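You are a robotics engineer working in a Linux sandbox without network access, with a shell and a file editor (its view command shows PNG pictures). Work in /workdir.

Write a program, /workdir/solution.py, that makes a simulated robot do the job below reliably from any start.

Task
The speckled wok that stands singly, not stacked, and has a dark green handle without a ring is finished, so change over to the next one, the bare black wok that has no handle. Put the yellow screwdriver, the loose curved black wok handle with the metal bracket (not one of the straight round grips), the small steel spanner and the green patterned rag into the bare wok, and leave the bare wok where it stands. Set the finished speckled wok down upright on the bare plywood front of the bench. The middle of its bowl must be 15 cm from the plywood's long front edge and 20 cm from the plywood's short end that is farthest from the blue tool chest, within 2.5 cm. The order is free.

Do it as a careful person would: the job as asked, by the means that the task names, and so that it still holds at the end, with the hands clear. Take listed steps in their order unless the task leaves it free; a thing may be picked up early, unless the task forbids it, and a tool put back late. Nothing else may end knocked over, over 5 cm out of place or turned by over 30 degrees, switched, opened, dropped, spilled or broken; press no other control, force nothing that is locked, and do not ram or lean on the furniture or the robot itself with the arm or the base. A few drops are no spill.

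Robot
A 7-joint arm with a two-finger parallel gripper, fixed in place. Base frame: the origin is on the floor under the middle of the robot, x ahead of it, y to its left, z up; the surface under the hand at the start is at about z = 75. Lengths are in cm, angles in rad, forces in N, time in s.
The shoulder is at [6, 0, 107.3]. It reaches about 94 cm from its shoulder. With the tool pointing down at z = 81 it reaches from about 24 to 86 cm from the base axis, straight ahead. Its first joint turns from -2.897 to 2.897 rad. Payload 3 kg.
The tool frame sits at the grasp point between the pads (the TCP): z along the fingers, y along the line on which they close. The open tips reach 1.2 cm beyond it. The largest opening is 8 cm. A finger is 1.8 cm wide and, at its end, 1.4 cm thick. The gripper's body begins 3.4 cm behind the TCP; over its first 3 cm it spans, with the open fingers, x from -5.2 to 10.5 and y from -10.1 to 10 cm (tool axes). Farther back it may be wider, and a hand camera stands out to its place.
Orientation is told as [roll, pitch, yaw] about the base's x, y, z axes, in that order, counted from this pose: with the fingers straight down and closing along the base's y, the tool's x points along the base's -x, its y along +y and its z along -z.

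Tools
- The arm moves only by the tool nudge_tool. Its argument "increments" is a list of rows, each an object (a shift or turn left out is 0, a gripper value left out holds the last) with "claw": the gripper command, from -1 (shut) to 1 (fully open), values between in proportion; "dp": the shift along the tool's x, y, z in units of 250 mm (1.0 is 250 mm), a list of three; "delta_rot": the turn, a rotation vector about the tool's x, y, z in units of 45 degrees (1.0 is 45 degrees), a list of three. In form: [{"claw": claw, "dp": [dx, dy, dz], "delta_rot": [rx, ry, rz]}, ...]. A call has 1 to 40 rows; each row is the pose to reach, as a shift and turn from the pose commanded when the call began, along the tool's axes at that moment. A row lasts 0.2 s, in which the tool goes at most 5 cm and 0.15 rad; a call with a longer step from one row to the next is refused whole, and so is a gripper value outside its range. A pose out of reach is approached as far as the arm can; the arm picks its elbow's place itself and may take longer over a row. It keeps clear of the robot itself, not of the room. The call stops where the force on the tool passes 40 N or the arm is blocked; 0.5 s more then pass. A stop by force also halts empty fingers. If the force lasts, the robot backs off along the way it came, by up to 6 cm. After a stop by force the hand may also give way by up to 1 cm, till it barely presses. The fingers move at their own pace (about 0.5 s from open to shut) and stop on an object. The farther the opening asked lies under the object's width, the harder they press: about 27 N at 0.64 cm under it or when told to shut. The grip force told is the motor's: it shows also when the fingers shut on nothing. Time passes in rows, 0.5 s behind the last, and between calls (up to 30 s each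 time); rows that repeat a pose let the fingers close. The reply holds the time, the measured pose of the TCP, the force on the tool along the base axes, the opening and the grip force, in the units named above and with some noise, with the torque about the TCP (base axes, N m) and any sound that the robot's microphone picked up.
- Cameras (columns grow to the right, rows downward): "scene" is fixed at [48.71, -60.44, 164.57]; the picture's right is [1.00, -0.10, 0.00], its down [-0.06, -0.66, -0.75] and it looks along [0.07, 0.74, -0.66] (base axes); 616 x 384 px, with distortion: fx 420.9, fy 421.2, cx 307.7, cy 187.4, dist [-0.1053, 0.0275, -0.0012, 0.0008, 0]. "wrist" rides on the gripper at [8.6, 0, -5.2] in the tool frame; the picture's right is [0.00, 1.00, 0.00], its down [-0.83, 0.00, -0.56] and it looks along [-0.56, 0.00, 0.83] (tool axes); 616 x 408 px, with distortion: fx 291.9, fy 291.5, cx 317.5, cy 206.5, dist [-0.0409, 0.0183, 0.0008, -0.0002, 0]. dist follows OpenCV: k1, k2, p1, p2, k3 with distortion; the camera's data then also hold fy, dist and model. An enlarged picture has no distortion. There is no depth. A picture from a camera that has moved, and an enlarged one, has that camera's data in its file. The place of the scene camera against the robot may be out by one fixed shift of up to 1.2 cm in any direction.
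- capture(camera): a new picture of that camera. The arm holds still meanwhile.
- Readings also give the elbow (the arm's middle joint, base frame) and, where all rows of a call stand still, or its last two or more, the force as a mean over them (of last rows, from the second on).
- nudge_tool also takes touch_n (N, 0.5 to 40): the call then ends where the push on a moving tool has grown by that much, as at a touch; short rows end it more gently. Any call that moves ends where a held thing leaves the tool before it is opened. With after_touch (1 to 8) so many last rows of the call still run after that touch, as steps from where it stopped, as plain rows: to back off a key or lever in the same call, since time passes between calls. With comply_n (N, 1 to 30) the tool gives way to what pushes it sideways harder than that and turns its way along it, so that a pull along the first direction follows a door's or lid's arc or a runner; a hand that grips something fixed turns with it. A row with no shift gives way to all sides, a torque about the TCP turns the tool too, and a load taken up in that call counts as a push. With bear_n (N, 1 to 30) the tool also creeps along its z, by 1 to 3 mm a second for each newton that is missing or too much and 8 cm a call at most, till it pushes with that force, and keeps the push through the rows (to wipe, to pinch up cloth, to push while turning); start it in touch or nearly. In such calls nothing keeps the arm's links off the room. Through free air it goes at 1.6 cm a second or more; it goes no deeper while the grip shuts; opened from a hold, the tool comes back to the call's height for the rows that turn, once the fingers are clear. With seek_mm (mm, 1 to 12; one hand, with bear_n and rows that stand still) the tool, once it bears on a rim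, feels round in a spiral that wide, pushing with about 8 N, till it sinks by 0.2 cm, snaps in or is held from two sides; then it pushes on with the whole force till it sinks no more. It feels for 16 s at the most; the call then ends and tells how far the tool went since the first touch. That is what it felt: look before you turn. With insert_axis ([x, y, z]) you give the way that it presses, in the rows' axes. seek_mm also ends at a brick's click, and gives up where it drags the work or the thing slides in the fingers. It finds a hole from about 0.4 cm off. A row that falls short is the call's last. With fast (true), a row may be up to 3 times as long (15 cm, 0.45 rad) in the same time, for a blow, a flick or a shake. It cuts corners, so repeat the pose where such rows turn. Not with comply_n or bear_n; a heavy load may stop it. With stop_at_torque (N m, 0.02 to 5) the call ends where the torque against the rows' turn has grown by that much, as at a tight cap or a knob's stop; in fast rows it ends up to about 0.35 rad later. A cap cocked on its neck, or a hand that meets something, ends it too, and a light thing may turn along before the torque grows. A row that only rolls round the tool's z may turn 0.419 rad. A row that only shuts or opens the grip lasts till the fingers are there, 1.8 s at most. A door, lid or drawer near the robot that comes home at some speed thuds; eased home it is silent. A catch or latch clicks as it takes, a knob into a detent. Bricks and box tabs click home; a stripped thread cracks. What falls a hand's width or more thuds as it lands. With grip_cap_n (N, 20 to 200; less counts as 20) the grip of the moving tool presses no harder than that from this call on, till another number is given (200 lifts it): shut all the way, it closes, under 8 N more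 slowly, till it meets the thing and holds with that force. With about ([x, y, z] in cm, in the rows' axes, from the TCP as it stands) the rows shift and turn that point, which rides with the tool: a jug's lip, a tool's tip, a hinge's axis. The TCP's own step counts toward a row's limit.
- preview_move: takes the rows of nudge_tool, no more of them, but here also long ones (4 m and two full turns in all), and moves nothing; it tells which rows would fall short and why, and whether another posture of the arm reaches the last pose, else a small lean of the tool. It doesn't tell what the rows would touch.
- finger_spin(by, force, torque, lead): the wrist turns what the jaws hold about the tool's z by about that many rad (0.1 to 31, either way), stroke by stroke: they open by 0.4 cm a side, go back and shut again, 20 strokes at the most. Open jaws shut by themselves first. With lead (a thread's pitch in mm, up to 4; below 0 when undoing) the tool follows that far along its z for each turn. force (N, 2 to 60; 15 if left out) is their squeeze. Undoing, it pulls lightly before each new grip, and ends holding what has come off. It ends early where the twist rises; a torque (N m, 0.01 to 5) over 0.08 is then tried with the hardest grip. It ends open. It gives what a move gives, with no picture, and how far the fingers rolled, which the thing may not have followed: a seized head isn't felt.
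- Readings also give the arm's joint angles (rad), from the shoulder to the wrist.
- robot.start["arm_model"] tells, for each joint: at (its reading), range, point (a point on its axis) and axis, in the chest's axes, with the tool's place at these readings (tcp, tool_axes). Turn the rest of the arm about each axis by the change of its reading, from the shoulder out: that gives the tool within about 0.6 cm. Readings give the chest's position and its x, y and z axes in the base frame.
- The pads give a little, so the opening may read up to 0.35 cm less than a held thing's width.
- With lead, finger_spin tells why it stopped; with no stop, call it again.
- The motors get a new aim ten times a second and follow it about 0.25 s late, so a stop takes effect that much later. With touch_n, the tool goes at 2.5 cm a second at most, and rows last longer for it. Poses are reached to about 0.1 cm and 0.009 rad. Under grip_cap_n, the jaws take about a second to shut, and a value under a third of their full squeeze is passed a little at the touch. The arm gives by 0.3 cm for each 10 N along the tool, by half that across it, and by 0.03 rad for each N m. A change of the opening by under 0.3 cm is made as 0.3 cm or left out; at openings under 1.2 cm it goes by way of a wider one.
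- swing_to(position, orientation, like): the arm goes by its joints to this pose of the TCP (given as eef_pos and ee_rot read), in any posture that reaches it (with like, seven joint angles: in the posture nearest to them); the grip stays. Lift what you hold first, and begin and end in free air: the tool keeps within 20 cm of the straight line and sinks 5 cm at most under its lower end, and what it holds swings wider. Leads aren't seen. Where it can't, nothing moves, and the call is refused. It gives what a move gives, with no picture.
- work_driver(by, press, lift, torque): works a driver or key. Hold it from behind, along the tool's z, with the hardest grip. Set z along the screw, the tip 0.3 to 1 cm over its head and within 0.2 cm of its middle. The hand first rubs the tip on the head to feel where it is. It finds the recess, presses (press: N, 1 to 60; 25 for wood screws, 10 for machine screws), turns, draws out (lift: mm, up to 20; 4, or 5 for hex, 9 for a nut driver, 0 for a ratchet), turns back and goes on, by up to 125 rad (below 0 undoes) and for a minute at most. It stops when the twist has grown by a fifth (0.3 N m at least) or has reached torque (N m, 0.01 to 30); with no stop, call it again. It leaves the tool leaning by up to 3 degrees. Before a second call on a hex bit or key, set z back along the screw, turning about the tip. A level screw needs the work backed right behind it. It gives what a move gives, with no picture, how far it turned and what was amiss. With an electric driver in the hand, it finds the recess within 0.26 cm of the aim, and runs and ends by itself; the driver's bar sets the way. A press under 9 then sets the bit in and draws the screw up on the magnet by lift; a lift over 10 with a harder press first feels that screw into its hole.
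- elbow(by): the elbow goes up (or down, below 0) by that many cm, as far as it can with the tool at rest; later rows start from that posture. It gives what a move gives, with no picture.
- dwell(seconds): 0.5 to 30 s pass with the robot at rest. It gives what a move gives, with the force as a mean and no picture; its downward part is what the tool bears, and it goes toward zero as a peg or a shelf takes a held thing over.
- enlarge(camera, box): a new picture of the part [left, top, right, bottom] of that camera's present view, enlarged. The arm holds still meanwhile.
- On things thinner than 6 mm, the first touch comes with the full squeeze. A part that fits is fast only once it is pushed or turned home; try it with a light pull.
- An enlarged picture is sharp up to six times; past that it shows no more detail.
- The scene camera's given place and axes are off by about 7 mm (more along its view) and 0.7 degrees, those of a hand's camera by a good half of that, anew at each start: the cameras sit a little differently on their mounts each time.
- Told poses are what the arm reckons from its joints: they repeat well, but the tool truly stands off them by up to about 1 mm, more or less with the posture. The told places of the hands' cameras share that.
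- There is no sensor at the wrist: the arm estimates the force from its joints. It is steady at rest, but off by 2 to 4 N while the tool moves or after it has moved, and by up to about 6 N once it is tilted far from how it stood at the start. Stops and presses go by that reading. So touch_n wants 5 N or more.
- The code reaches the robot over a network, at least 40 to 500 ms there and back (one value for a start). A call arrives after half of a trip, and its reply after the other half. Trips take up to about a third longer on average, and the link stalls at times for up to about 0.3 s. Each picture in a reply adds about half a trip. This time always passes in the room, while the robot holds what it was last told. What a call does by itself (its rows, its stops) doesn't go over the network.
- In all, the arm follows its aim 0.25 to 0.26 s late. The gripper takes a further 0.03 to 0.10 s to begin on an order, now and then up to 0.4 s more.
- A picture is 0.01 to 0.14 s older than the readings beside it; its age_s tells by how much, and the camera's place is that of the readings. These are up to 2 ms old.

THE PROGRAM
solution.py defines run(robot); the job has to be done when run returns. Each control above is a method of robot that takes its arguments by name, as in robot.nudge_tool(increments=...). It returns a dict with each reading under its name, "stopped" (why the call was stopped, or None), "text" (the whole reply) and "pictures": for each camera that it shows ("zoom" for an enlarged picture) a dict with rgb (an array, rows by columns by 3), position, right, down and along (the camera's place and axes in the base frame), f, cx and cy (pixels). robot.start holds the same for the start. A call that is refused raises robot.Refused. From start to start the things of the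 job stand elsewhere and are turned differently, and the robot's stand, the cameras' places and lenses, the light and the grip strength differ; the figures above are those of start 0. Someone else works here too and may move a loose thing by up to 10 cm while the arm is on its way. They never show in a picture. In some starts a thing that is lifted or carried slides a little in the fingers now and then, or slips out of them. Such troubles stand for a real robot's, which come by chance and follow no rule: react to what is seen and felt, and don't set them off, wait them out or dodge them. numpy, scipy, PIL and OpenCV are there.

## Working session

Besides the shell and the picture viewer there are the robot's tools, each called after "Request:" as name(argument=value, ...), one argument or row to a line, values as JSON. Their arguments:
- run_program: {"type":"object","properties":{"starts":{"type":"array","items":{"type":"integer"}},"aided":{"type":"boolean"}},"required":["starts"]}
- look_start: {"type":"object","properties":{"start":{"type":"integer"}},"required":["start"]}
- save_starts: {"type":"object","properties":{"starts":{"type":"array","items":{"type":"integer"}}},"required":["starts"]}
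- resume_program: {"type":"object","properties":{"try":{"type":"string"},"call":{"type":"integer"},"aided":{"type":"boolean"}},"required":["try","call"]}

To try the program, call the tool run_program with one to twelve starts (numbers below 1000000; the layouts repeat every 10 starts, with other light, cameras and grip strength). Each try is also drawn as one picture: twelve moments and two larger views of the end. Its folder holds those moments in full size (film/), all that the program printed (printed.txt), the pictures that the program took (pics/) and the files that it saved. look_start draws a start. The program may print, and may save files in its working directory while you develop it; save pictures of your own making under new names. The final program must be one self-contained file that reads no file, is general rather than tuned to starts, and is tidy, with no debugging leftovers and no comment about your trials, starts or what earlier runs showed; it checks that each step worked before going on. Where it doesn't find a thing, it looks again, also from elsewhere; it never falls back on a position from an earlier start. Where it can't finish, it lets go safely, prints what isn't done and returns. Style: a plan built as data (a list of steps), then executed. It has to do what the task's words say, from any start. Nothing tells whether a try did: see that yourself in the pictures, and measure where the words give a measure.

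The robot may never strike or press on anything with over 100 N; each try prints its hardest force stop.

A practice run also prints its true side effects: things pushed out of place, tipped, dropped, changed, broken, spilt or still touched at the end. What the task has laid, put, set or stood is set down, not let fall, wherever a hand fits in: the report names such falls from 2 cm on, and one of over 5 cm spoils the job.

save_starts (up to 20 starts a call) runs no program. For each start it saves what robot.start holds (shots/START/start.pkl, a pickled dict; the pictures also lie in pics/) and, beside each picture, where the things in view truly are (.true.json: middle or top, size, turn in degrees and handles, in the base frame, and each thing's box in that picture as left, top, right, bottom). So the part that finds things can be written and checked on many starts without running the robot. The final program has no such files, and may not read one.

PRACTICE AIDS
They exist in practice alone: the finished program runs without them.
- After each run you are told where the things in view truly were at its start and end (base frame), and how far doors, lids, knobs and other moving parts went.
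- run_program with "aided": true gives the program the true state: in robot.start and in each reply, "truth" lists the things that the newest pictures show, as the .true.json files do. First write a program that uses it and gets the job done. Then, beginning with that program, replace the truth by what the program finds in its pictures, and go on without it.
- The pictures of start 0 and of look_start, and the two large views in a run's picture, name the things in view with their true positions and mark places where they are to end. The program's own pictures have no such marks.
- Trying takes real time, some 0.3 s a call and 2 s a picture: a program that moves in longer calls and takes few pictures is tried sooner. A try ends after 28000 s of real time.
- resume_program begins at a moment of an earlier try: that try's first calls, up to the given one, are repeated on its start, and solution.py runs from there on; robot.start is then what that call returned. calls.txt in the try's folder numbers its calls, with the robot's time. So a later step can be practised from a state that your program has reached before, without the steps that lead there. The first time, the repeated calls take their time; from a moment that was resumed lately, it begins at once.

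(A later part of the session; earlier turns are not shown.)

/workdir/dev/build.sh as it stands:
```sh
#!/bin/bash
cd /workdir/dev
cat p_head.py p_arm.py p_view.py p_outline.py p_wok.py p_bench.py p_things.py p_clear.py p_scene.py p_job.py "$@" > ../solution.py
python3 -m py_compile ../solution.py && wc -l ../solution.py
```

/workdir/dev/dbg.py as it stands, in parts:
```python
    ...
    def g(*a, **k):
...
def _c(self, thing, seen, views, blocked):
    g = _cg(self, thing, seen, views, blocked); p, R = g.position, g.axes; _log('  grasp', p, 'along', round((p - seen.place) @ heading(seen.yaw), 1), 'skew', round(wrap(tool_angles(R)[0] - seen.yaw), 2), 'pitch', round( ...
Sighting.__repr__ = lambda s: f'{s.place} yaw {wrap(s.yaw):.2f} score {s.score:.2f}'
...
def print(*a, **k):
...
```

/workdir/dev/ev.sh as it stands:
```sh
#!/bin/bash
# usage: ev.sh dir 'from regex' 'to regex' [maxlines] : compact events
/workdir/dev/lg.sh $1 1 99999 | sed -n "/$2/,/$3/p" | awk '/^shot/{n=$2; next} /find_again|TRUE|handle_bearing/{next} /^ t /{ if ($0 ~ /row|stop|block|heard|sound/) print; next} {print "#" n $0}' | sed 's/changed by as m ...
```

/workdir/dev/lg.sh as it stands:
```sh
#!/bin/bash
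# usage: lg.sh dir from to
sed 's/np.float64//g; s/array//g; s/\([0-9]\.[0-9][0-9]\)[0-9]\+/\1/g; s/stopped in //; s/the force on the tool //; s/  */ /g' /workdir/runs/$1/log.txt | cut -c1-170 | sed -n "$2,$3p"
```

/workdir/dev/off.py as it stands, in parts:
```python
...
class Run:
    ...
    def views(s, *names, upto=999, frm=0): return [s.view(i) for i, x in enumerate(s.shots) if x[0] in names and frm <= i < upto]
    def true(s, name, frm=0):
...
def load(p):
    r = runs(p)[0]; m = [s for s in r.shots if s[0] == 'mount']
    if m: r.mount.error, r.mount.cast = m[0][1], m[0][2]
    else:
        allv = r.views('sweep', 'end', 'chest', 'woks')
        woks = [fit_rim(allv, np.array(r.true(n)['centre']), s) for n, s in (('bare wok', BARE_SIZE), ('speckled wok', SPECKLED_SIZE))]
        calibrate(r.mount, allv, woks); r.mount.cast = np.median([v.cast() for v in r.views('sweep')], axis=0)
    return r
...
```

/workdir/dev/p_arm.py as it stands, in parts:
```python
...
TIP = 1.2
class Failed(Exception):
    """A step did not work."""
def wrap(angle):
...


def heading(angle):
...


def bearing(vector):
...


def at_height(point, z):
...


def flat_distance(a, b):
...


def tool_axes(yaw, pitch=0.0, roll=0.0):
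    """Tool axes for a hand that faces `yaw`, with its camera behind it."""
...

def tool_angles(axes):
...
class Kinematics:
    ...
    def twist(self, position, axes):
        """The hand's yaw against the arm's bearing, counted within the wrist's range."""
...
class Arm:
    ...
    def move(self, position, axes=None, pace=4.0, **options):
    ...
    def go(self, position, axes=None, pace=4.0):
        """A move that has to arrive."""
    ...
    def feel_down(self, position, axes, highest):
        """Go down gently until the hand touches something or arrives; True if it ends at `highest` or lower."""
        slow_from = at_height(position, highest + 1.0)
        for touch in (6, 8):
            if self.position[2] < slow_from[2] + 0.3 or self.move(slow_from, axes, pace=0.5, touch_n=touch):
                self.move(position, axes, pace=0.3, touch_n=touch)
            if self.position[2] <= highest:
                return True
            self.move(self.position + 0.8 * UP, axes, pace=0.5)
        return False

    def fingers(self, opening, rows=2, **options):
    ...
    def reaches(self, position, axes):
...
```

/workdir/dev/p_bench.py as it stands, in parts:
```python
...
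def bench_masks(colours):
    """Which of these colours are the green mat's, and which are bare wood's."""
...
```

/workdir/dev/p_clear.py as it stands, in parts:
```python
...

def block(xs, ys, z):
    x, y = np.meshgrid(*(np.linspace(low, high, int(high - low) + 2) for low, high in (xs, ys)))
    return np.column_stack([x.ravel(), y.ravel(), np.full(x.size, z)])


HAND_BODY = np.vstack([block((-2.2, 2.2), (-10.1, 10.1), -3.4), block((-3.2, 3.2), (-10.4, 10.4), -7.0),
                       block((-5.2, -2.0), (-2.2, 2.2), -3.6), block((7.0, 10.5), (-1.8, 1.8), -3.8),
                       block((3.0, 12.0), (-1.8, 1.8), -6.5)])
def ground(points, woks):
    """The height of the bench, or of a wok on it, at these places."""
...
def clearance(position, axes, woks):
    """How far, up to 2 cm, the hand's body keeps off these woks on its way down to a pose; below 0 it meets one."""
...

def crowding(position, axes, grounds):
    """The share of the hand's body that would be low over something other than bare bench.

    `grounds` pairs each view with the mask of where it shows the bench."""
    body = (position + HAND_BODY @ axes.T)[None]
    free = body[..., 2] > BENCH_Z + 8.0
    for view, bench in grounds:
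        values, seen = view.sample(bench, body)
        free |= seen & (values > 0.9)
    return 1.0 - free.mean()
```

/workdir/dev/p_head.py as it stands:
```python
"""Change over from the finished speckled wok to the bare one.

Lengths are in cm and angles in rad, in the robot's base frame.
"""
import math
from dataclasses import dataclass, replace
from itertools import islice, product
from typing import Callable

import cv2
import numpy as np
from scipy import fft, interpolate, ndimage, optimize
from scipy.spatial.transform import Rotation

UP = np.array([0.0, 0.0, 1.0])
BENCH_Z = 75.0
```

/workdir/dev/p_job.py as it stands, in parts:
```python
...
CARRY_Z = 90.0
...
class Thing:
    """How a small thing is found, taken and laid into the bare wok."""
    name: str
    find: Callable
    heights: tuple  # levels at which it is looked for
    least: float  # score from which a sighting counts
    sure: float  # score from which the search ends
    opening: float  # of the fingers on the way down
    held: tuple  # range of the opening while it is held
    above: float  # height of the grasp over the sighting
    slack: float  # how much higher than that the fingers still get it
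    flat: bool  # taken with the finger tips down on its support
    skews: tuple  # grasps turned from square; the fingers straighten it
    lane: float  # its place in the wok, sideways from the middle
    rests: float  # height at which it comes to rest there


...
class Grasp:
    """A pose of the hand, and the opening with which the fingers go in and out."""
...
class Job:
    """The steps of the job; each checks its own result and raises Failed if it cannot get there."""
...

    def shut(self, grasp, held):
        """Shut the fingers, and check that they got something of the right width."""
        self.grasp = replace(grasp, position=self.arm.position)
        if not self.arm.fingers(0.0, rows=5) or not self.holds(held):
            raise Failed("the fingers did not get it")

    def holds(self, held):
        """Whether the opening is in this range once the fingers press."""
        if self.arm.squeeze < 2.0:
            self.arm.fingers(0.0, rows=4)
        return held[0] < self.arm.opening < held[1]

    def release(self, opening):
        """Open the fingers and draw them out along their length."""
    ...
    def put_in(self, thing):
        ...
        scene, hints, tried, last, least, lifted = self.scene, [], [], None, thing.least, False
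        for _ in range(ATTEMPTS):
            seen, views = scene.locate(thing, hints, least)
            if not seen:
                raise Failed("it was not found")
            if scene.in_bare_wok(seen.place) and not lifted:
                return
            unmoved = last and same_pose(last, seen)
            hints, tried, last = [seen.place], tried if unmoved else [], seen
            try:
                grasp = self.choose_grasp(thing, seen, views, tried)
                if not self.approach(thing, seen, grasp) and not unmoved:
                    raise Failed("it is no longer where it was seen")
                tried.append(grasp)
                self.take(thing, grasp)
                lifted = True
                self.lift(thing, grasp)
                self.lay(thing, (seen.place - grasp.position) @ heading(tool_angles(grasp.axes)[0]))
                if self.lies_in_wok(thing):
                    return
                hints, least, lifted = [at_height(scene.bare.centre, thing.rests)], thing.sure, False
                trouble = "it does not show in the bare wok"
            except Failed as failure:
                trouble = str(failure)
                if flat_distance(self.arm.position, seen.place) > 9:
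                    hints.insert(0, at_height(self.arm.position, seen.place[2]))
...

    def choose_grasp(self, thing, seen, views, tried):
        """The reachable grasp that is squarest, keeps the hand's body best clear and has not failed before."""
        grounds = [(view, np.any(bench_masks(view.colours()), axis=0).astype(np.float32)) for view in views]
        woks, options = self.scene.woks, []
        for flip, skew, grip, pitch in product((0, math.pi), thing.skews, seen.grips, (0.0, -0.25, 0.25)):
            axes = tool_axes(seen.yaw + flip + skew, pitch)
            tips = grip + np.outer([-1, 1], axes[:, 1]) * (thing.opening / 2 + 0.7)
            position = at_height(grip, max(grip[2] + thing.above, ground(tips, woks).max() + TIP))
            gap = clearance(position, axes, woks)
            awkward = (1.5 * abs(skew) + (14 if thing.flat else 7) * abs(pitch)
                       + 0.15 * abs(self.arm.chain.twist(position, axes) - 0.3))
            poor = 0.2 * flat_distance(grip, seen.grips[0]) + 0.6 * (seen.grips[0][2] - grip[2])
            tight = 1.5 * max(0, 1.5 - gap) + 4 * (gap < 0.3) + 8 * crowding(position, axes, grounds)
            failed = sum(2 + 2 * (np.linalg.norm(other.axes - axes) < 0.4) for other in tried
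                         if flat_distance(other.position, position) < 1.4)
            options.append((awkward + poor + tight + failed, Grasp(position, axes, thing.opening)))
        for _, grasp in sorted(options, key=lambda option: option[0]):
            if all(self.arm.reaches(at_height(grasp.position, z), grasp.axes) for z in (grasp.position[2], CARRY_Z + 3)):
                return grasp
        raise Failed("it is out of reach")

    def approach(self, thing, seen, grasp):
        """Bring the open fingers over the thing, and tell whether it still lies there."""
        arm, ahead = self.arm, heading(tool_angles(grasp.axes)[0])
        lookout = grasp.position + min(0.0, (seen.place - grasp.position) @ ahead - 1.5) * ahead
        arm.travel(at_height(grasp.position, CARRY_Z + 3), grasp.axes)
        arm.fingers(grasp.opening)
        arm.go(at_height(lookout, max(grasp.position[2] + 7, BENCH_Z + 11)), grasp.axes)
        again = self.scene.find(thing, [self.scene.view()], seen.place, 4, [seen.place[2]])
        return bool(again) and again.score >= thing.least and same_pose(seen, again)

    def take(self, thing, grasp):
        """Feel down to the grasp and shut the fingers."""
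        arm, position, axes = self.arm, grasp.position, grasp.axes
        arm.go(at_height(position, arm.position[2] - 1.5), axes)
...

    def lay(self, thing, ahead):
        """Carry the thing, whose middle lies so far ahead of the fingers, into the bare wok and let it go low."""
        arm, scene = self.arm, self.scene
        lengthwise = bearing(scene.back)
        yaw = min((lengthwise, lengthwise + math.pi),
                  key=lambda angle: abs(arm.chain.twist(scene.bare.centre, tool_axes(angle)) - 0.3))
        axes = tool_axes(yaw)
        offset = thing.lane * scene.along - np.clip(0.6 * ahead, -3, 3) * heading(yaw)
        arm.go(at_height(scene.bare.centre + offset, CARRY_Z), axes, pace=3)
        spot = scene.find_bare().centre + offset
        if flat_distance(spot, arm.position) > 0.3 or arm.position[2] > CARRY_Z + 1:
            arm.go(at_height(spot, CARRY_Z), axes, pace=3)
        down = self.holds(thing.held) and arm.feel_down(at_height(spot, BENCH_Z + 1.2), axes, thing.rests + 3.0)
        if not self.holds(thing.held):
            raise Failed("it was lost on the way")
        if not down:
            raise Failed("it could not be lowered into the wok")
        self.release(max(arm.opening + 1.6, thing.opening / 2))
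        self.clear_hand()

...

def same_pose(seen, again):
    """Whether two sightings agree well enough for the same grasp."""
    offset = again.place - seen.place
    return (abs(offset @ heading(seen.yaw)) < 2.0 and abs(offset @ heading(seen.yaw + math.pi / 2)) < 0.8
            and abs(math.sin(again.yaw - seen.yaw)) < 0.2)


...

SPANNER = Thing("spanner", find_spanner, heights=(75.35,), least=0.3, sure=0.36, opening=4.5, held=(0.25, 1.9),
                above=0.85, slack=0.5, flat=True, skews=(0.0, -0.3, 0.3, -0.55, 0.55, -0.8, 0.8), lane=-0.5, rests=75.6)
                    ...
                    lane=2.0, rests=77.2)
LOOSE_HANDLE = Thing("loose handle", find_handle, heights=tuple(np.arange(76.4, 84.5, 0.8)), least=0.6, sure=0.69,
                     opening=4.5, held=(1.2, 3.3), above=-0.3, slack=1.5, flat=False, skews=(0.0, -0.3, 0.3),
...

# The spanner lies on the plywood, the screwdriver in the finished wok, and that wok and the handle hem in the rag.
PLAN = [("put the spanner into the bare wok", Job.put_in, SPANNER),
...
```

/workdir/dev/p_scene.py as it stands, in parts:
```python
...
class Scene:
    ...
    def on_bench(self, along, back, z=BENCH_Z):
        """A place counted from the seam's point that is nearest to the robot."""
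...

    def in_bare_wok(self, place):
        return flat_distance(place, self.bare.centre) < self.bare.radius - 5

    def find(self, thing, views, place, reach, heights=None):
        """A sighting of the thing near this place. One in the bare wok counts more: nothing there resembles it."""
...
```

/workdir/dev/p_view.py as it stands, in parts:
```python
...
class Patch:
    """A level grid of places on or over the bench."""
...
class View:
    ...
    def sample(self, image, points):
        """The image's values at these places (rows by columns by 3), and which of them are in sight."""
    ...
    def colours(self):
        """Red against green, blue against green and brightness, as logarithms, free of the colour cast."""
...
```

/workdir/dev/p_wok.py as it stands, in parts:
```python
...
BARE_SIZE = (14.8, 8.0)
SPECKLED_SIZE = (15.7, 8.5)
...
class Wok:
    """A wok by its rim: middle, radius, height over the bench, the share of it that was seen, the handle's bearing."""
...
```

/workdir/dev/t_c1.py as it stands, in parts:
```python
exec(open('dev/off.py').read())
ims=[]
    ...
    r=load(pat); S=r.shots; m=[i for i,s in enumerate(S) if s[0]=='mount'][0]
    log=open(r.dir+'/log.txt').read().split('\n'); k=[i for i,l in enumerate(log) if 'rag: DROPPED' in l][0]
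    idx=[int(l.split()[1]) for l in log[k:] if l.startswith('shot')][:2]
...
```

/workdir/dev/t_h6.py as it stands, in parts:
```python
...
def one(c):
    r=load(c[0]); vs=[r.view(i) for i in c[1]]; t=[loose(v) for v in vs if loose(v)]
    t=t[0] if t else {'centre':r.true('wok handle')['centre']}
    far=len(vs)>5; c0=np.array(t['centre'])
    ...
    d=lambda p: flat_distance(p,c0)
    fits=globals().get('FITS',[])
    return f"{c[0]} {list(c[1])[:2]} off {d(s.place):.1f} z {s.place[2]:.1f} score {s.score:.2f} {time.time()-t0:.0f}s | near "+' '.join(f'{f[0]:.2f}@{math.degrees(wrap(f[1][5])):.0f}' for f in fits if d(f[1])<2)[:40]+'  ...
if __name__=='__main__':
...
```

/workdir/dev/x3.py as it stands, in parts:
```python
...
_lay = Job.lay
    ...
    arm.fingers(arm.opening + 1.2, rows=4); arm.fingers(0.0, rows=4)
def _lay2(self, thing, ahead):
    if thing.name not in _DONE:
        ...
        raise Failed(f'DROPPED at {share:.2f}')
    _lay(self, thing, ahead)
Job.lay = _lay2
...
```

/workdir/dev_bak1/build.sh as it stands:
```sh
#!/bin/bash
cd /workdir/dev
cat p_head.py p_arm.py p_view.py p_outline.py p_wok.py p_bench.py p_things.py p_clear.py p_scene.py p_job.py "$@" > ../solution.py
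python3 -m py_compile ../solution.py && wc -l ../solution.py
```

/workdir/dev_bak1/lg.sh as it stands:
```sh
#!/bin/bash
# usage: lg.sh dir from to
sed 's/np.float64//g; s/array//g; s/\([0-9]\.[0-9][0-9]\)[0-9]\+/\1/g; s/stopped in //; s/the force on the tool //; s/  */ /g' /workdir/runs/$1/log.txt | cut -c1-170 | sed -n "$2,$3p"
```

View /workdir/out/s.png

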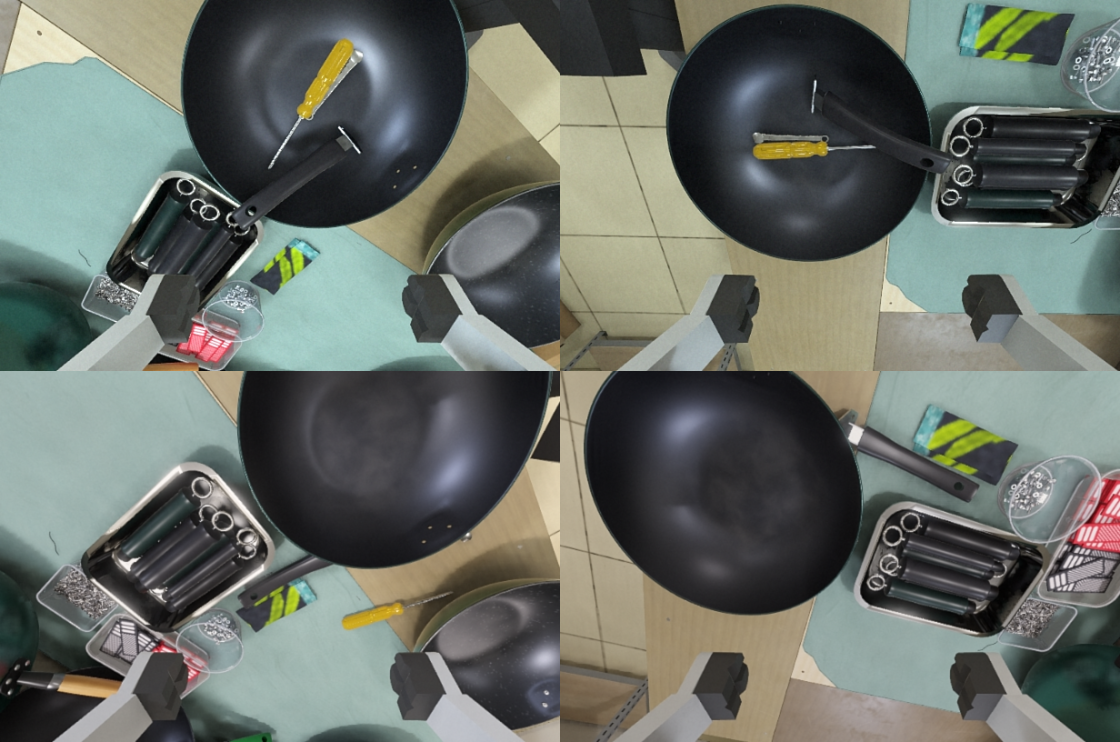

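```bash
cd /workdir; python3 - <<'EOF'
s=open('dev/p_clear.py').read()
a=s.index("def crowding")
s=s[:a]+'''def finger_tips(position, axes, opening):
    return position + np.outer([-1, 1], axes[:, 1]) * (opening / 2 + 0.7)


def find_clutter(views, woks, patch):
    """A search tree of the places where something other than a wok stands up and hides the bench from all views."""
    points = patch.points + (BENCH_Z + 4.0) * UP
    hiding = ground(points, [replace(wok, radius=wok.radius + 1.5) for wok in woks]) == BENCH_Z
    for view in views:
        bench, seen = view.sample(np.any(bench_masks(view.colours()), axis=0).astype(np.float32), points)
        hiding &= ~seen | (bench < 0.9)
    return spatial.KDTree(points[ndimage.binary_opening(hiding)][:, :2])


def crowding(position, axes, opening, clutter):
    """How much of the hand's body, and how nearly one of its fingers, would come down on clutter; each up to 1."""
    def meets(points, margin):
        near = 1 - clutter.query(points[:, :2], distance_upper_bound=margin)[0] / margin
        return np.clip(near, 0, 1) * np.clip((CLUTTER_Z - points[:, 2]) / 2.5, 0, 1)

    return meets(position + HAND_BODY @ axes.T, 0.8).mean(), meets(finger_tips(position, axes, opening), 2.0).max()
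'''
s=s.replace("def block(xs","CLUTTER_Z = BENCH_Z + 7.0\n\n\ndef block(xs")
open('dev/p_clear.py','w').write(s)
s=open('dev/p_head.py').read()
s=s.replace("ndimage, optimize","ndimage, optimize, spatial")
open('dev/p_head.py','w').write(s)

s=open('dev/p_scene.py').read()
s=s.replace('''    def in_bare_wok(self, place):''','''    def clutter(self, views):
        """What stands about on the mat, from these views and the overview."""
        patch = Patch(self.on_bench(0, 20), (65, 20), 0.5, bearing(self.along))
        return find_clutter(self.overview + views, self.woks, patch)

    def in_bare_wok(self, place):''')
open('dev/p_scene.py','w').write(s)

s=open('dev/p_arm.py').read()
s=s.replace("self.move(position, axes, pace=0.3, touch_n=touch)","self.move(position, axes, pace=0.22, touch_n=touch)")
open('dev/p_arm.py','w').write(s)

s=open('dev/p_job.py').read()
s=s.replace("    opening: float  # of the fingers on the way down\n","    openings: tuple  # of the fingers on the way down: as a rule, and where room is short\n")
s=s.replace("    skews: tuple  # grasps turned from square; the fingers straighten it\n","    skew: float  # how far a grasp may be turned from square\n")
a=s.index("    def shut("); b=s.index("    def holds(")
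s=s[:a]+'''    def shut(self, grasp, held):
        """Shut the fingers, a little higher if they jam, and check that they got something of the right width."""
        arm = self.arm
        for _ in range(3):
            self.grasp = replace(grasp, position=arm.position)
            if arm.fingers(0.0, rows=5):
                break
            arm.claw = arm.opening / 4.0 - 1.0
            arm.move(arm.position + 0.35 * UP, grasp.axes)
        if self.arm.claw > -1.0 or not self.holds(held):
            raise Failed("the fingers did not get it")

'''.replace("self.arm.claw","arm.claw")+s[b:]
s=s.replace("hints, tried, last = [seen.place], tried if unmoved else [], seen","hints, last = [seen.place], seen")
s=s.replace('''                self.take(thing, grasp)
                lifted = True
''','''                self.take(thing, grasp)
                tried.pop()
                lifted = True
''')
s=s.replace("self.lay(thing, (seen.place - grasp.position) @ heading(tool_angles(grasp.axes)[0]))","self.lay(thing, seen, grasp)")
a=s.index("    def choose_grasp("); b=s.index("    def approach(")
s=s[:a]+'''    def choose_grasp(self, thing, seen, views, tried):
        """The reachable grasp that is squarest, keeps the hand best clear and is unlike those that failed."""
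        woks, clutter, least, best = self.scene.woks, self.scene.clutter(views), math.inf, None
        for cost, grasp in sorted(self.grasps(thing, seen), key=lambda option: option[0]):
            if cost >= least:
                break
            gap = clearance(grasp.position, grasp.axes, woks)
            body, finger = crowding(grasp.position, grasp.axes, grasp.opening, clutter)
            cost += 1.5 * max(0, 1.5 - gap) + 4 * (gap < 0.3) + (10 * body + 5 * finger) * (1 + len(tried))
            cost += sum(likeness(grasp, other) for other in tried)
            if gap > -0.3 and cost < least and all(self.arm.reaches(at_height(grasp.position, z), grasp.axes)
                                                   for z in (grasp.position[2], CARRY_Z + 3)):
                least, best = cost, grasp
        if not best:
            raise Failed("the hand cannot get at it")
        return best

    def grasps(self, thing, seen):
        """The ways to take a thing, each with how awkward it is."""
        skews = [0.26 * step for step in range(-6, 7) if 0.26 * abs(step) <= thing.skew]
        for flip, skew, pitch in product((0, math.pi), skews, (0.0, -0.25, 0.25, -0.42, 0.45, 0.7)):
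            axes = tool_axes(seen.yaw + flip + skew, pitch)
            awkward = (1.5 * abs(skew) + (14 if thing.flat else 7) * abs(pitch)
                       + 0.15 * abs(self.arm.chain.twist(seen.place, axes) - 0.3))
            for grip, (narrow, opening) in product(seen.grips, enumerate(thing.openings)):
                opening = min(opening + 1.5 * abs(skew), 7.5)
                floor = ground(finger_tips(grip, axes, opening), self.scene.woks).max() + TIP
                raised = max(0.0, floor + 0.45 * (not thing.flat) - grip[2] - thing.above)
                poor = 0.2 * flat_distance(grip, seen.grips[0]) + 0.6 * (seen.grips[0][2] - grip[2])
                if raised < 2.0:
                    yield (awkward + poor + 0.8 * narrow + (4 if thing.flat else 1) * raised,
                           Grasp(grip + (thing.above + raised) * UP, axes, opening))

'''+s[b:]
a=s.index("    def lay("); b=s.index("        arm.go(at_height(scene.bare.centre + offset, CARRY_Z)")
s=s[:a]+'''    def lay(self, thing, seen, grasp):
        """Carry the thing into the bare wok, as level as there is room for, and let it go low."""
        arm, scene, (taken, pitch, _) = self.arm, self.scene, tool_angles(grasp.axes)
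        yaw = min((bearing(scene.back), bearing(-scene.back)),
                  key=lambda angle: abs(arm.chain.twist(scene.bare.centre, tool_axes(angle)) - 0.3))
        axes, ahead = tool_axes(yaw, np.clip(pitch, -0.15, 0.35)), (seen.place - grasp.position) @ heading(taken)
        offset = thing.lane * scene.along - np.clip(0.6 * ahead, -3, 3) * heading(yaw)
'''+s[b:]
s=s.replace("self.release(max(arm.opening + 1.6, thing.opening / 2))","self.release(max(arm.opening + 1.6, thing.openings[0] / 2))")
s=s.replace('''def same_pose(seen, again):''','''def likeness(grasp, other):
    """How alike two grasps are, in their place and in the line on which the fingers close."""
    apart = flat_distance(grasp.position, other.position)
    return 1.5 * (apart < 1.4) + 1.5 * (apart < 5 and abs(grasp.axes[:, 1] @ other.axes[:, 1]) > 0.98)


def same_pose(seen, again):''')
a=s.index("SPANNER = Thing("); b=s.index("# The spanner lies")
s=s[:a]+'''SPANNER = Thing("spanner", find_spanner, heights=(75.35,), least=0.3, sure=0.36, openings=(4.2, 2.8),
                held=(0.25, 1.9), above=0.85, slack=0.5, flat=True, skew=1.1, lane=-0.5, rests=75.6)
SCREWDRIVER = Thing("screwdriver", find_screwdriver, heights=tuple(np.arange(75.8, 84, 0.4)), least=0.5, sure=0.7,
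                    openings=(5.0, 3.8), held=(1.2, 2.8), above=-0.4, slack=1.3, flat=False, skew=0.8,
                    lane=2.0, rests=77.2)
LOOSE_HANDLE = Thing("loose handle", find_handle, heights=tuple(np.arange(76.4, 84.5, 0.8)), least=0.6, sure=0.69,
                     openings=(4.5, 3.9), held=(1.2, 3.3), above=-0.3, slack=1.5, flat=False, skew=0.6,
                     lane=-2.3, rests=79.3)
RAG = Thing("rag", find_rag, heights=tuple(np.arange(75.4, 84, 0.6)), least=0.28, sure=0.4, openings=(7.5, 4.5),
            held=(0.12, 5.0), above=0.8, slack=1.5, flat=True, skew=1.6, lane=2.0, rests=79.5)

'''+s[b:]
open('dev/p_job.py','w').write(s)
s=open('dev/x3.py').read()
s=s.replace("def _lay2(self, thing, ahead)","def _lay2(self, thing, *a)").replace("_lay(self, thing, ahead)","_lay(self, thing, *a)")
open('dev/x3.py','w').write(s)
s=open('dev/dbg.py').read()
s=s.replace("'gap', round(clearance(p, R, self.scene.woks), 2))","'gap', round(clearance(p, R, self.scene.woks), 2), 'open', round(g.opening, 1), 'crowd', np.array(crowding(p, R, g.opening, self.scene.clutter(views))))")
open('dev/dbg.py','w').write(s)
EOF
cat > dev/t_g.py <<'EOF'
exec(open('dev/off.py').read())
import re
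class FakeRobot: pass
def scene_of(r,i):
    S=r.shots; m=[k for k,s in enumerate(S) if s[0]=='mount'][0]
    start=pickle.load(open('shots/%d/start.pkl'%(int(r.dir.split('start')[1])%10),'rb')); rb=FakeRobot(); rb.start=dict(start,stopped=None)
    job=Job(rb); sc=job.scene; sc.mount=r.mount; sc.overview=[r.view(k) for k in range(m)]
    b=r.true('bare wok'); yaw=math.radians(b['yaw']); sc.along,sc.back=heading(yaw),heading(yaw+math.pi/2)
    sc.seam=(np.array(b['centre'])@sc.back+12.5)*sc.back
    sc.bare=Wok(at_height(b['centre'],0),*BARE_SIZE)
    f=[t for s in S[:i+1] if s[0]!='mount' for t in s[2] or [] if t['name']=='speckled wok'][-1]
    sc.finished=Wok(at_height(f['centre'],0),*SPECKLED_SIZE,handle=math.radians(f['yaw'])+math.pi)
    sc.others=[Wok(sc.bare.centre-62.5*sc.along+42.5*sc.back,16.1,10.8)]
    return job
for pat in sys.argv[1:]:
    r=load(pat); log=open(r.dir+'/log.txt').read().split('\n'); shots=[]; n={}
    for l in log:
        if l.startswith('shot'): shots.append(int(l.split()[1]))
        m=re.match(r'  find (spanner|screwdriver|rag|loose handle) ',l)
        if m: name=m.group(1)
        if l.startswith('  grasp'):
            n[name]=n.get(name,0)+1
            if n[name]>2 or name=='loose handle' and n[name]<2: continue
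            thing={t.name:t for t in (SPANNER,SCREWDRIVER,LOOSE_HANDLE,RAG)}[name]; job=scene_of(r,shots[-1]); vs=[r.view(k) for k in shots[-2:]]
            p=np.array([float(x) for x in l.split('[')[1].split(']')[0].split()]); seen=job.scene.find(thing,vs,p,12)
            if not seen: print(pat,name,'none'); continue
            tried=[]; t0=time.time(); out=[]
            for k in range(2):
                try: g=job.choose_grasp(thing,seen,vs,tried)
                except Failed as e: out.append(str(e)); break
                tried.append(g); y,pi,_=tool_angles(g.axes)
                out.append(f"z{g.position[2]:.1f} al{(g.position-seen.place)@heading(seen.yaw):.1f} sk{wrap(2*(y-seen.yaw))/2:.2f} p{pi:.2f} o{g.opening:.1f} gap{clearance(g.position,g.axes,job.scene.woks):.1f} {np.array(crowding(g.position,g.axes,g.opening,job.scene.clutter(vs)))}")
            print(pat[-2:],name[:5],shots[-1],' | '.join(out),f'{time.time()-t0:.0f}s',flush=True)
EOF
dev/build.sh dbg.py x3.py; python3 dev/t_g.py 017_start21 017_start22 017_start23 016_start9 016_start16 016_start14
```

```text
1537 ../solution.py
21 spann 11 z76.2 al0.0 sk-1.04 p0.00 o5.8 gap1.5 [0. 0.] | z76.2 al-1.5 sk1.04 p0.00 o5.8 gap2.0 [0. 0.] 1s
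21 spann 14 z76.2 al2.5 sk0.78 p0.00 o5.4 gap0.5 [0. 0.] | z76.2 al2.5 sk0.78 p0.00 o5.4 gap0.5 [0. 0.] 2s
21 screw 37 z76.9 al-3.5 sk0.00 p0.00 o5.0 gap1.4 [0. 0.] | z76.9 al-5.0 sk0.26 p0.00 o5.4 gap1.4 [0. 0.] 1s
21 screw 40 z76.9 al-3.5 sk0.00 p0.00 o5.0 gap1.5 [0. 0.] | z76.9 al-5.0 sk0.26 p0.00 o5.4 gap1.5 [0. 0.] 1s
21 loose 96 z76.7 al-7.0 sk0.00 p0.00 o4.5 gap2.0 [0.06 0.23] | z76.7 al-1.0 sk0.26 p0.00 o4.3 gap1.5 [0.05 0.  ] 1s
21 rag 187 z76.2 al0.0 sk0.00 p0.00 o7.5 gap1.5 [0.04 0.  ] | z76.2 al1.5 sk0.26 p0.00 o7.5 gap2.0 [0.02 0.  ] 1s
21 rag 190 z76.2 al0.0 sk0.00 p0.00 o7.5 gap1.5 [0.04 0.  ] | z76.2 al1.5 sk0.26 p0.00 o7.5 gap2.0 [0.02 0.  ] 1s
22 spann 12 z76.2 al0.0 sk0.00 p0.00 o4.2 gap2.0 [0. 0.] | z76.2 al1.5 sk0.26 p0.00 o4.6 gap2.0 [0. 0.] 1s
22 spann 17 z76.4 al1.5 sk1.04 p0.00 o5.8 gap0.4 [0. 0.] | z76.4 al-1.5 sk-1.04 p0.00 o5.8 gap0.5 [0. 0.] 1s
22 screw 25 z77.0 al-3.5 sk0.00 p0.00 o5.0 gap1.5 [0. 0.] | z77.0 al-5.0 sk0.26 p0.00 o5.4 gap1.5 [0. 0.] 1s
22 screw 28 z78.2 al-5.0 sk0.26 p0.00 o5.4 gap1.0 [0. 0.] | z78.2 al-3.5 sk0.26 p0.00 o5.4 gap0.6 [0. 0.] 1s
22 loose 67 z76.9 al-4.0 sk0.00 p0.00 o4.5 gap2.0 [0.15 0.9 ] | z77.0 al-7.0 sk0.26 p0.00 o4.9 gap2.0 [0.14 0.92] 2s
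22 rag 72 z76.2 al0.0 sk-0.00 p0.00 o7.5 gap2.0 [0.07 0.  ] | z76.2 al-1.5 sk-0.26 p0.00 o7.5 gap2.0 [0.06 0.  ] 1s
22 rag 75 z76.8 al0.0 sk-0.26 p0.00 o4.9 gap1.5 [0.04 0.01] | z76.8 al1.5 sk0.00 p0.00 o4.5 gap2.0 [0.04 0.  ] 1s
23 spann 12 z76.2 al-1.5 sk0.26 p0.00 o4.6 gap1.5 [0. 0.] | z76.2 al0.0 sk0.52 p0.00 o5.0 gap1.0 [0. 0.] 1s
23 spann 15 z76.4 al-1.5 sk1.04 p0.00 o5.8 gap0.5 [0. 0.] | z76.4 al2.5 sk-1.04 p0.00 o5.8 gap0.5 [0. 0.] 1s
23 screw 23 z76.9 al-2.5 sk0.00 p0.00 o5.0 gap1.5 [0. 0.] | z76.9 al-5.0 sk0.26 p0.00 o5.4 gap1.3 [0. 0.] 1s
23 screw 30 z80.2 al-5.0 sk-0.52 p0.00 o5.8 gap0.4 [0. 0.] | z80.2 al-2.5 sk0.00 p0.00 o3.8 gap0.3 [0. 0.] 1s
23 loose 69 z82.8 al-3.6 sk-0.00 p0.00 o4.5 gap2.0 [0. 0.] | z83.6 al-6.6 sk-0.26 p0.00 o4.9 gap2.0 [0. 0.] 1s
23 rag 80 z76.2 al0.0 sk-0.00 p0.00 o7.5 gap2.0 [0.04 0.  ] | z76.2 al1.5 sk-0.26 p0.00 o7.5 gap2.0 [0.03 0.  ] 1s
23 rag 85 z76.2 al3.0 sk0.78 p0.00 o7.5 gap2.0 [0.05 0.07] | z76.2 al1.5 sk0.78 p0.00 o5.7 gap1.5 [0.05 0.  ] 2s
t9 spann 11 z76.2 al0.0 sk0.00 p0.00 o4.2 gap2.0 [0. 0.] | z76.2 al-1.5 sk0.26 p0.00 o4.6 gap2.0 [0. 0.] 1s
t9 screw 16 z76.9 al-3.5 sk0.00 p0.00 o5.0 gap1.4 [0. 0.] | z76.9 al-5.0 sk0.26 p0.00 o5.4 gap1.4 [0. 0.] 1s
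t9 rag 34 z76.2 al0.0 sk0.00 p0.00 o7.5 gap2.0 [0.05 0.  ] | z76.2 al1.5 sk-0.26 p0.00 o7.5 gap2.0 [0.04 0.  ] 1s
16 spann 12 z76.2 al0.0 sk0.00 p0.00 o4.2 gap1.5 [0. 0.] | z76.2 al1.5 sk0.26 p0.00 o4.6 gap1.5 [0. 0.] 1s
16 screw 17 z77.0 al-3.5 sk0.00 p0.00 o5.0 gap1.5 [0. 0.] | z77.0 al-5.0 sk0.26 p0.00 o5.4 gap1.5 [0. 0.] 1s
16 rag 35 z76.2 al0.0 sk0.00 p0.00 o7.5 gap2.0 [0.03 0.  ] | z76.2 al-1.5 sk-0.26 p0.00 o7.5 gap2.0 [0.02 0.  ] 1s
14 spann 12 z76.2 al0.0 sk0.00 p0.00 o4.2 gap2.0 [0. 0.] | z76.2 al-1.5 sk0.26 p0.00 o4.6 gap2.0 [0. 0.] 1s
14 screw 17 z77.0 al-3.5 sk0.00 p0.00 o5.0 gap1.5 [0. 0.] | z77.0 al-5.0 sk0.26 p0.00 o5.4 gap1.4 [0. 0.] 1s
14 rag 37 z76.2 al0.0 sk-0.00 p0.00 o7.5 gap2.0 [0.03 0.  ] | z76.2 al1.5 sk0.26 p0.00 o7.5 gap1.5 [0.03 0.  ] 1s
```

```bash
cd /workdir; sed -i 's/awkward = (1.5 \* abs(skew) + (14/awkward = (abs(skew) + 1.2 * skew ** 2 + (14/' dev/p_job.py; dev/build.sh dbg.py x3.py
```

```text
1537 ../solution.py
```

Request:
run_program(
  starts=[21,22,23],
  aided=true,
)

```text
start 21: the program ran to its end; ended at 701 s after 348 calls; force stops 1, the hardest at 40 N; side effects: spanner was dropped, not set down; spanner was let fall 12 cm into its place; picture: runs/018_start21/film.png
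truly, at the start (base frame, cm): screwdriver middle [43.4, 68.6, 77.3], turned 51.0 degrees; bare wok middle [44.9, 22.3, 79.1], turned -45.0 degrees; wok handle middle [65.8, 48.2, 80.2], turned -133.0 degrees; spanner middle [23.1, 32.3, 75.2], turned 72.0 degrees; speckled wok middle [45.2, 66.1, 79.4], turned -29.0 degrees; plywood bench front top [43.5, 21.6, 75.0], turned -45.0 degrees; patterned rag middle [53.2, 50.1, 75.2], its own corners [[49.4, 44.4, 75.5], [47.3, 47.4, 75.3], [56.8, 55.6, 75.3], [58.9, 52.6, 75.5]], 41% lying open; screw middle [31.1, 72.1, 81.8], turned 61.0 degrees; screw middle [32.5, 73.3, 80.7], turned 61.0 degrees; eye bolt middle [59.0, 37.2, 79.1], turned -45.0 degrees; screw middle [32.8, 75.1, 81.8], turned 60.0 degrees
truly, at the end (base frame, cm): screwdriver middle [44.8, 19.0, 77.0], turned 138.0 degrees; bare wok middle [44.2, 21.0, 79.1], turned -48.0 degrees; wok handle middle [43.8, 22.1, 78.0], turned -126.0 degrees; speckled wok middle [15.9, 50.8, 79.4], turned -19.0 degrees; patterned rag middle [44.9, 20.5, 76.4], its own corners [[42.7, 14.1, 75.5], [41.6, 15.6, 76.7], [49.3, 25.1, 76.5], [52.0, 21.5, 75.8]], 54% lying open; thick round grip middle [71.6, 38.0, 77.0], turned -45.0 degrees; eye bolt middle [65.6, 31.9, 77.0], turned -45.0 degrees; thick round grip middle [68.1, 41.2, 79.6], turned -45.0 degrees; eye bolt middle [62.1, 35.2, 79.6], turned -45.0 degrees; eye bolt middle [64.6, 35.4, 77.0], turned -45.0 degrees; thick round grip middle [70.7, 41.4, 77.0], turned -45.0 degrees; steel tray middle [68.1, 41.5, 77.2], turned -45.0 degrees; thin round grip middle [65.1, 43.2, 78.8], turned -45.0 degrees; eyeless round grip middle [66.7, 42.2, 77.0], turned -45.0 degrees; eye bolt middle [59.1, 37.2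, 78.8], turned -45.0 degrees; thread end middle [88.7, 43.7, 75.1]
done: survey the bench
spanner: DROPPED at 0.20
failed: put the spanner into the bare wok: it was not found
screwdriver: DROPPED at 0.54
screwdriver: it could not be lowered into the wok
done: put the screwdriver into the bare wok
speckled wok: DROPPED at 0.15
done: set the speckled wok on the plywood
loose handle: DROPPED at 0.19
done: put the loose handle into the bare wok
rag: DROPPED at 0.07
done: put the rag into the bare wok
done: check the speckled wok's place
failed: put the spanner into the bare wok: it was not found
NOT DONE: put the spanner into the bare wok

start 22: the program ran to its end; ended at 569 s after 262 calls; force stops 0; side effects: none; picture: runs/018_start22/film.png
truly, at the start (base frame, cm): screwdriver middle [68.5, -36.4, 77.3], turned -39.0 degrees; bare wok middle [22.3, -37.8, 79.1], turned -135.0 degrees; wok handle middle [48.2, -58.8, 80.2], turned 137.0 degrees; spanner middle [46.0, -15.9, 75.2], turned -57.0 degrees; speckled wok middle [66.1, -38.1, 79.4], turned -119.0 degrees; plywood bench front top [21.6, -36.4, 75.0], turned -135.0 degrees; patterned rag middle [50.1, -46.2, 75.2], its own corners [[44.4, -42.4, 75.5], [47.3, -40.3, 75.3], [55.5, -49.7, 75.3], [52.6, -51.9, 75.5]], 41% lying open
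truly, at the end (base frame, cm): screwdriver middle [22.3, -40.3, 77.1], turned 56.0 degrees; bare wok middle [22.3, -37.8, 79.1], turned -135.0 degrees; wok handle middle [24.9, -36.8, 77.8], turned 134.0 degrees; spanner middle [22.1, -37.1, 75.5], turned -45.0 degrees; speckled wok middle [50.8, -8.7, 79.4], turned -117.0 degrees; plywood bench front top [21.6, -36.4, 75.0], turned -135.0 degrees; patterned rag middle [20.3, -39.7, 77.4], its own corners [[25.7, -43.8, 78.1], [23.0, -45.1, 75.9], [15.1, -35.9, 76.7], [17.0, -34.8, 78.7]], 29% lying open; wok handle middle [61.7, 12.7, 81.1], turned -117.0 degrees
done: survey the bench
spanner: DROPPED at 0.79
done: put the spanner into the bare wok
screwdriver: DROPPED at 0.15
done: put the screwdriver into the bare wok
speckled wok: DROPPED at 0.05
done: set the speckled wok on the plywood
loose handle: DROPPED at 0.08
done: put the loose handle into the bare wok
rag: DROPPED at 0.11
done: put the rag into the bare wok
done: check the speckled wok's place

start 23: the program ran to its end; ended at 596 s after 303 calls; force stops 1, the hardest at 40 N; side effects: none; picture: runs/018_start23/film.png
truly, at the start (base frame, cm): screwdriver middle [74.2, 12.7, 77.3], turned 6.0 degrees; bare wok middle [42.5, -21.0, 79.1], turned -90.0 degrees; wok handle middle [75.6, -17.5, 80.2], turned -178.0 degrees; spanner middle [46.0, 3.9, 75.2], turned -165.0 degrees; speckled wok middle [73.7, 9.8, 79.4], turned -75.0 degrees; plywood bench front top [41.0, -20.5, 75.0], turned -90.0 degrees; patterned rag middle [68.1, -7.2, 75.2], its own corners [[61.3, -8.6, 75.5], [62.0, -5.0, 75.3], [74.4, -5.9, 75.3], [73.8, -9.5, 75.5]], 41% lying open; eye bolt middle [63.0, -20.5, 79.1], turned -90.0 degrees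; eye bolt middle [63.8, -23.8, 79.6], turned -90.0 degrees; eye bolt middle [65.1, -18.9, 77.0], turned -90.0 degrees; thin round grip middle [71.5, -20.5, 79.1], turned -90.0 degrees; eye bolt middle [65.7, -25.5, 77.0], turned -90.0 degrees; thick round grip middle [72.3, -23.8, 79.6], turned -90.0 degrees; eye bolt middle [63.9, -28.8, 77.0], turned -90.0 degrees; thick round grip middle [73.7, -18.9, 77.0], turned -90.0 degrees; screw middle [68.0, 23.9, 81.8], turned 15.0 degrees
truly, at the end (base frame, cm): screwdriver middle [40.5, -22.8, 77.1], turned -107.0 degrees; bare wok middle [42.5, -21.1, 79.1], turned -90.0 degrees; wok handle middle [42.9, -17.2, 77.8], turned 164.0 degrees; spanner middle [40.9, -20.6, 75.6], turned -179.0 degrees; speckled wok middle [42.0, 19.5, 79.4], turned -69.0 degrees; plywood bench front top [41.0, -20.5, 75.0], turned -90.0 degrees; patterned rag middle [42.2, -21.4, 77.3], its own corners [[37.9, -25.0, 75.4], [38.3, -24.7, 75.6], [47.5, -18.5, 77.3], [47.0, -20.4, 75.6]], 43% lying open; screw middle [35.0, 33.0, 81.8], turned 21.0 degrees; wok handle middle [33.3, 41.9, 81.1], turned -69.0 degrees
done: survey the bench
spanner: DROPPED at 0.70
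done: put the spanner into the bare wok
screwdriver: DROPPED at 0.13
done: put the screwdriver into the bare wok
speckled wok: DROPPED at 0.67
done: set the speckled wok on the plywood
loose handle: DROPPED at 0.12
done: put the loose handle into the bare wok
rag: DROPPED at 0.81
rag: it is no longer where it was seen
rag: the hand met something on its way down
rag: the hand met something on its way down
done: put the rag into the bare wok
done: check the speckled wok's place
```

```bash
cd /workdir; dev/ev.sh 018_start21 'find spanner' 'failed: put the spanner' 12; dev/ev.sh 018_start21 'screwdriver: DROPPED' 'done: put the screw' 14;  grep -h -B3 'passed' runs/018_start2*/log.txt | cut -c1-150 | grep -v 'find\|shot'; grep 'MOVED bare' runs/018_start21/log.txt;  python3 dev/sheet.py runs/018_start21/shots.pkl 13,14 2 616 >/dev/null
```

```text
# find spanner [23.19 32.43 75.35] yaw 1.25 score 0.51
#12 find spanner [23.03 32.11 75.35] yaw 1.25 score 0.67
#12 grasp [23.03 32.11 76.2 ] along 0.0 skew -1.04 pitch 0.0 gap 1.5 open 5.8 crowd [0. 0.]
#13 find spanner [23.03 32.27 75.35] yaw 1.26 score 0.67
 t 60.0 [22.98 32.06 76.28] [0.21 0. 0. ] row 10: passed its limit at 40 N (the F [0.4, -0.5, -0.5] o 5.8 0.0 
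#13## spanner: DROPPED at 0.20
#14 MOVED spanner [23.1, 32.3, 75.2] [33.0, 33.2, 75.7] 5.0
#15 find spanner [36.47 14.99 75.35] yaw -1.34 score 0.15
#15 find spanner [23.19 32.43 75.35] yaw 1.25 score 0.51
#17 find spanner [29.89 58.97 75.35] yaw 2.63 score 0.11
#19 find spanner [85.79 64.46 75.35] yaw -1.01 score 0.09
#21 find spanner [33.47 32.73 75.35] yaw 0.06 score 0.13
### screwdriver: DROPPED at 0.54
#35 MOVED screwdriver [43.4, 68.6, 77.3] [34.1, 51.3, 76.1] 49.0
#36 find screwdriver [34.22 51.15 75.8 ] yaw 2.43 score 1.00
#38 find screwdriver [34.28 51.1 76.2 ] yaw 2.43 score 1.00
#38 grasp [36.93 48.82 76.65] along -3.5 skew 2.36 pitch 0.7 gap 0.31 open 6.2 crowd [0. 0.]
#39 find screwdriver [33.75 51.34 76.2 ] yaw 2.49 score 1.00
#40 MOVED screwdriver [34.1, 51.3, 76.1] [45.4, 19.8, 87.7] 108.0
#40 MOVED speckled wok [45.2, 66.1, 79.4] [49.8, 70.2, 79.6] -15.0
 t 241.3 [47.38 21.81 83.74] [0.79 0.35 0. ] row 17: changed by as much as was ask F [-1.3, -1.2, -1.3] o 2.05 44.7 
 t 244.2 [47.4 21.85 83.42] [ 0.79 0.36 -0. ] row 6: touch F [-2.1, -0.2, -0.2] o 2.05 43.9 
#40## screwdriver: it could not be lowered into the wok
 t 252.1 [47.41 21.87 77.57] [ 0.78 0.35 -0.01] row 31: changed by as much as was ask F [-0.1, 0.9, 2.3] o 2.05 44.1 
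#41 MOVED bare wok [44.9, 22.2, 79.1] [44.1, 20.9, 79.1] -48.0
#42 find screwdriver [45.19 19.7 77. ] yaw -2.36 score 1.00
   t 53.3 [23.   32.1  84.49] [ 0.21 -0.01  0.  ]  F [-1.0, 0.7, 0.9] o 5.8 0.1 
   t 57.5 [23.04 32.1  77.69] [0.21 0.   0.  ]  F [-0.4, -0.2, 0.4] o 5.8 0.1 
   t 60.0 [22.98 32.06 76.28] [0.21 0.   0.  ] stopped in row 10: the force on the tool passed its limit at 40 N (the F [0.4, -0.5, -0.5] o 5.8 0.0 
--
   t 60.7 [47.2   4.29 84.48] [0.52 0.   0.  ]  F [-1.2, 0.3, 1.3] o 4.6 0.1 
   t 65.0 [47.18  4.21 77.67] [0.52 0.   0.  ]  F [0.7, 1.6, 1.3] o 4.6 0.0 
   t 67.7 [47.14  4.18 76.29] [0.52 0.   0.  ] stopped in row 10: the force on the tool passed its limit at 40 N (the F [-0.3, 0.9, 0.5] o 4.6 0.0 
   MOVED bare wok [44.9, 22.2, 79.1] [44.1, 20.9, 79.1] -48.0
```

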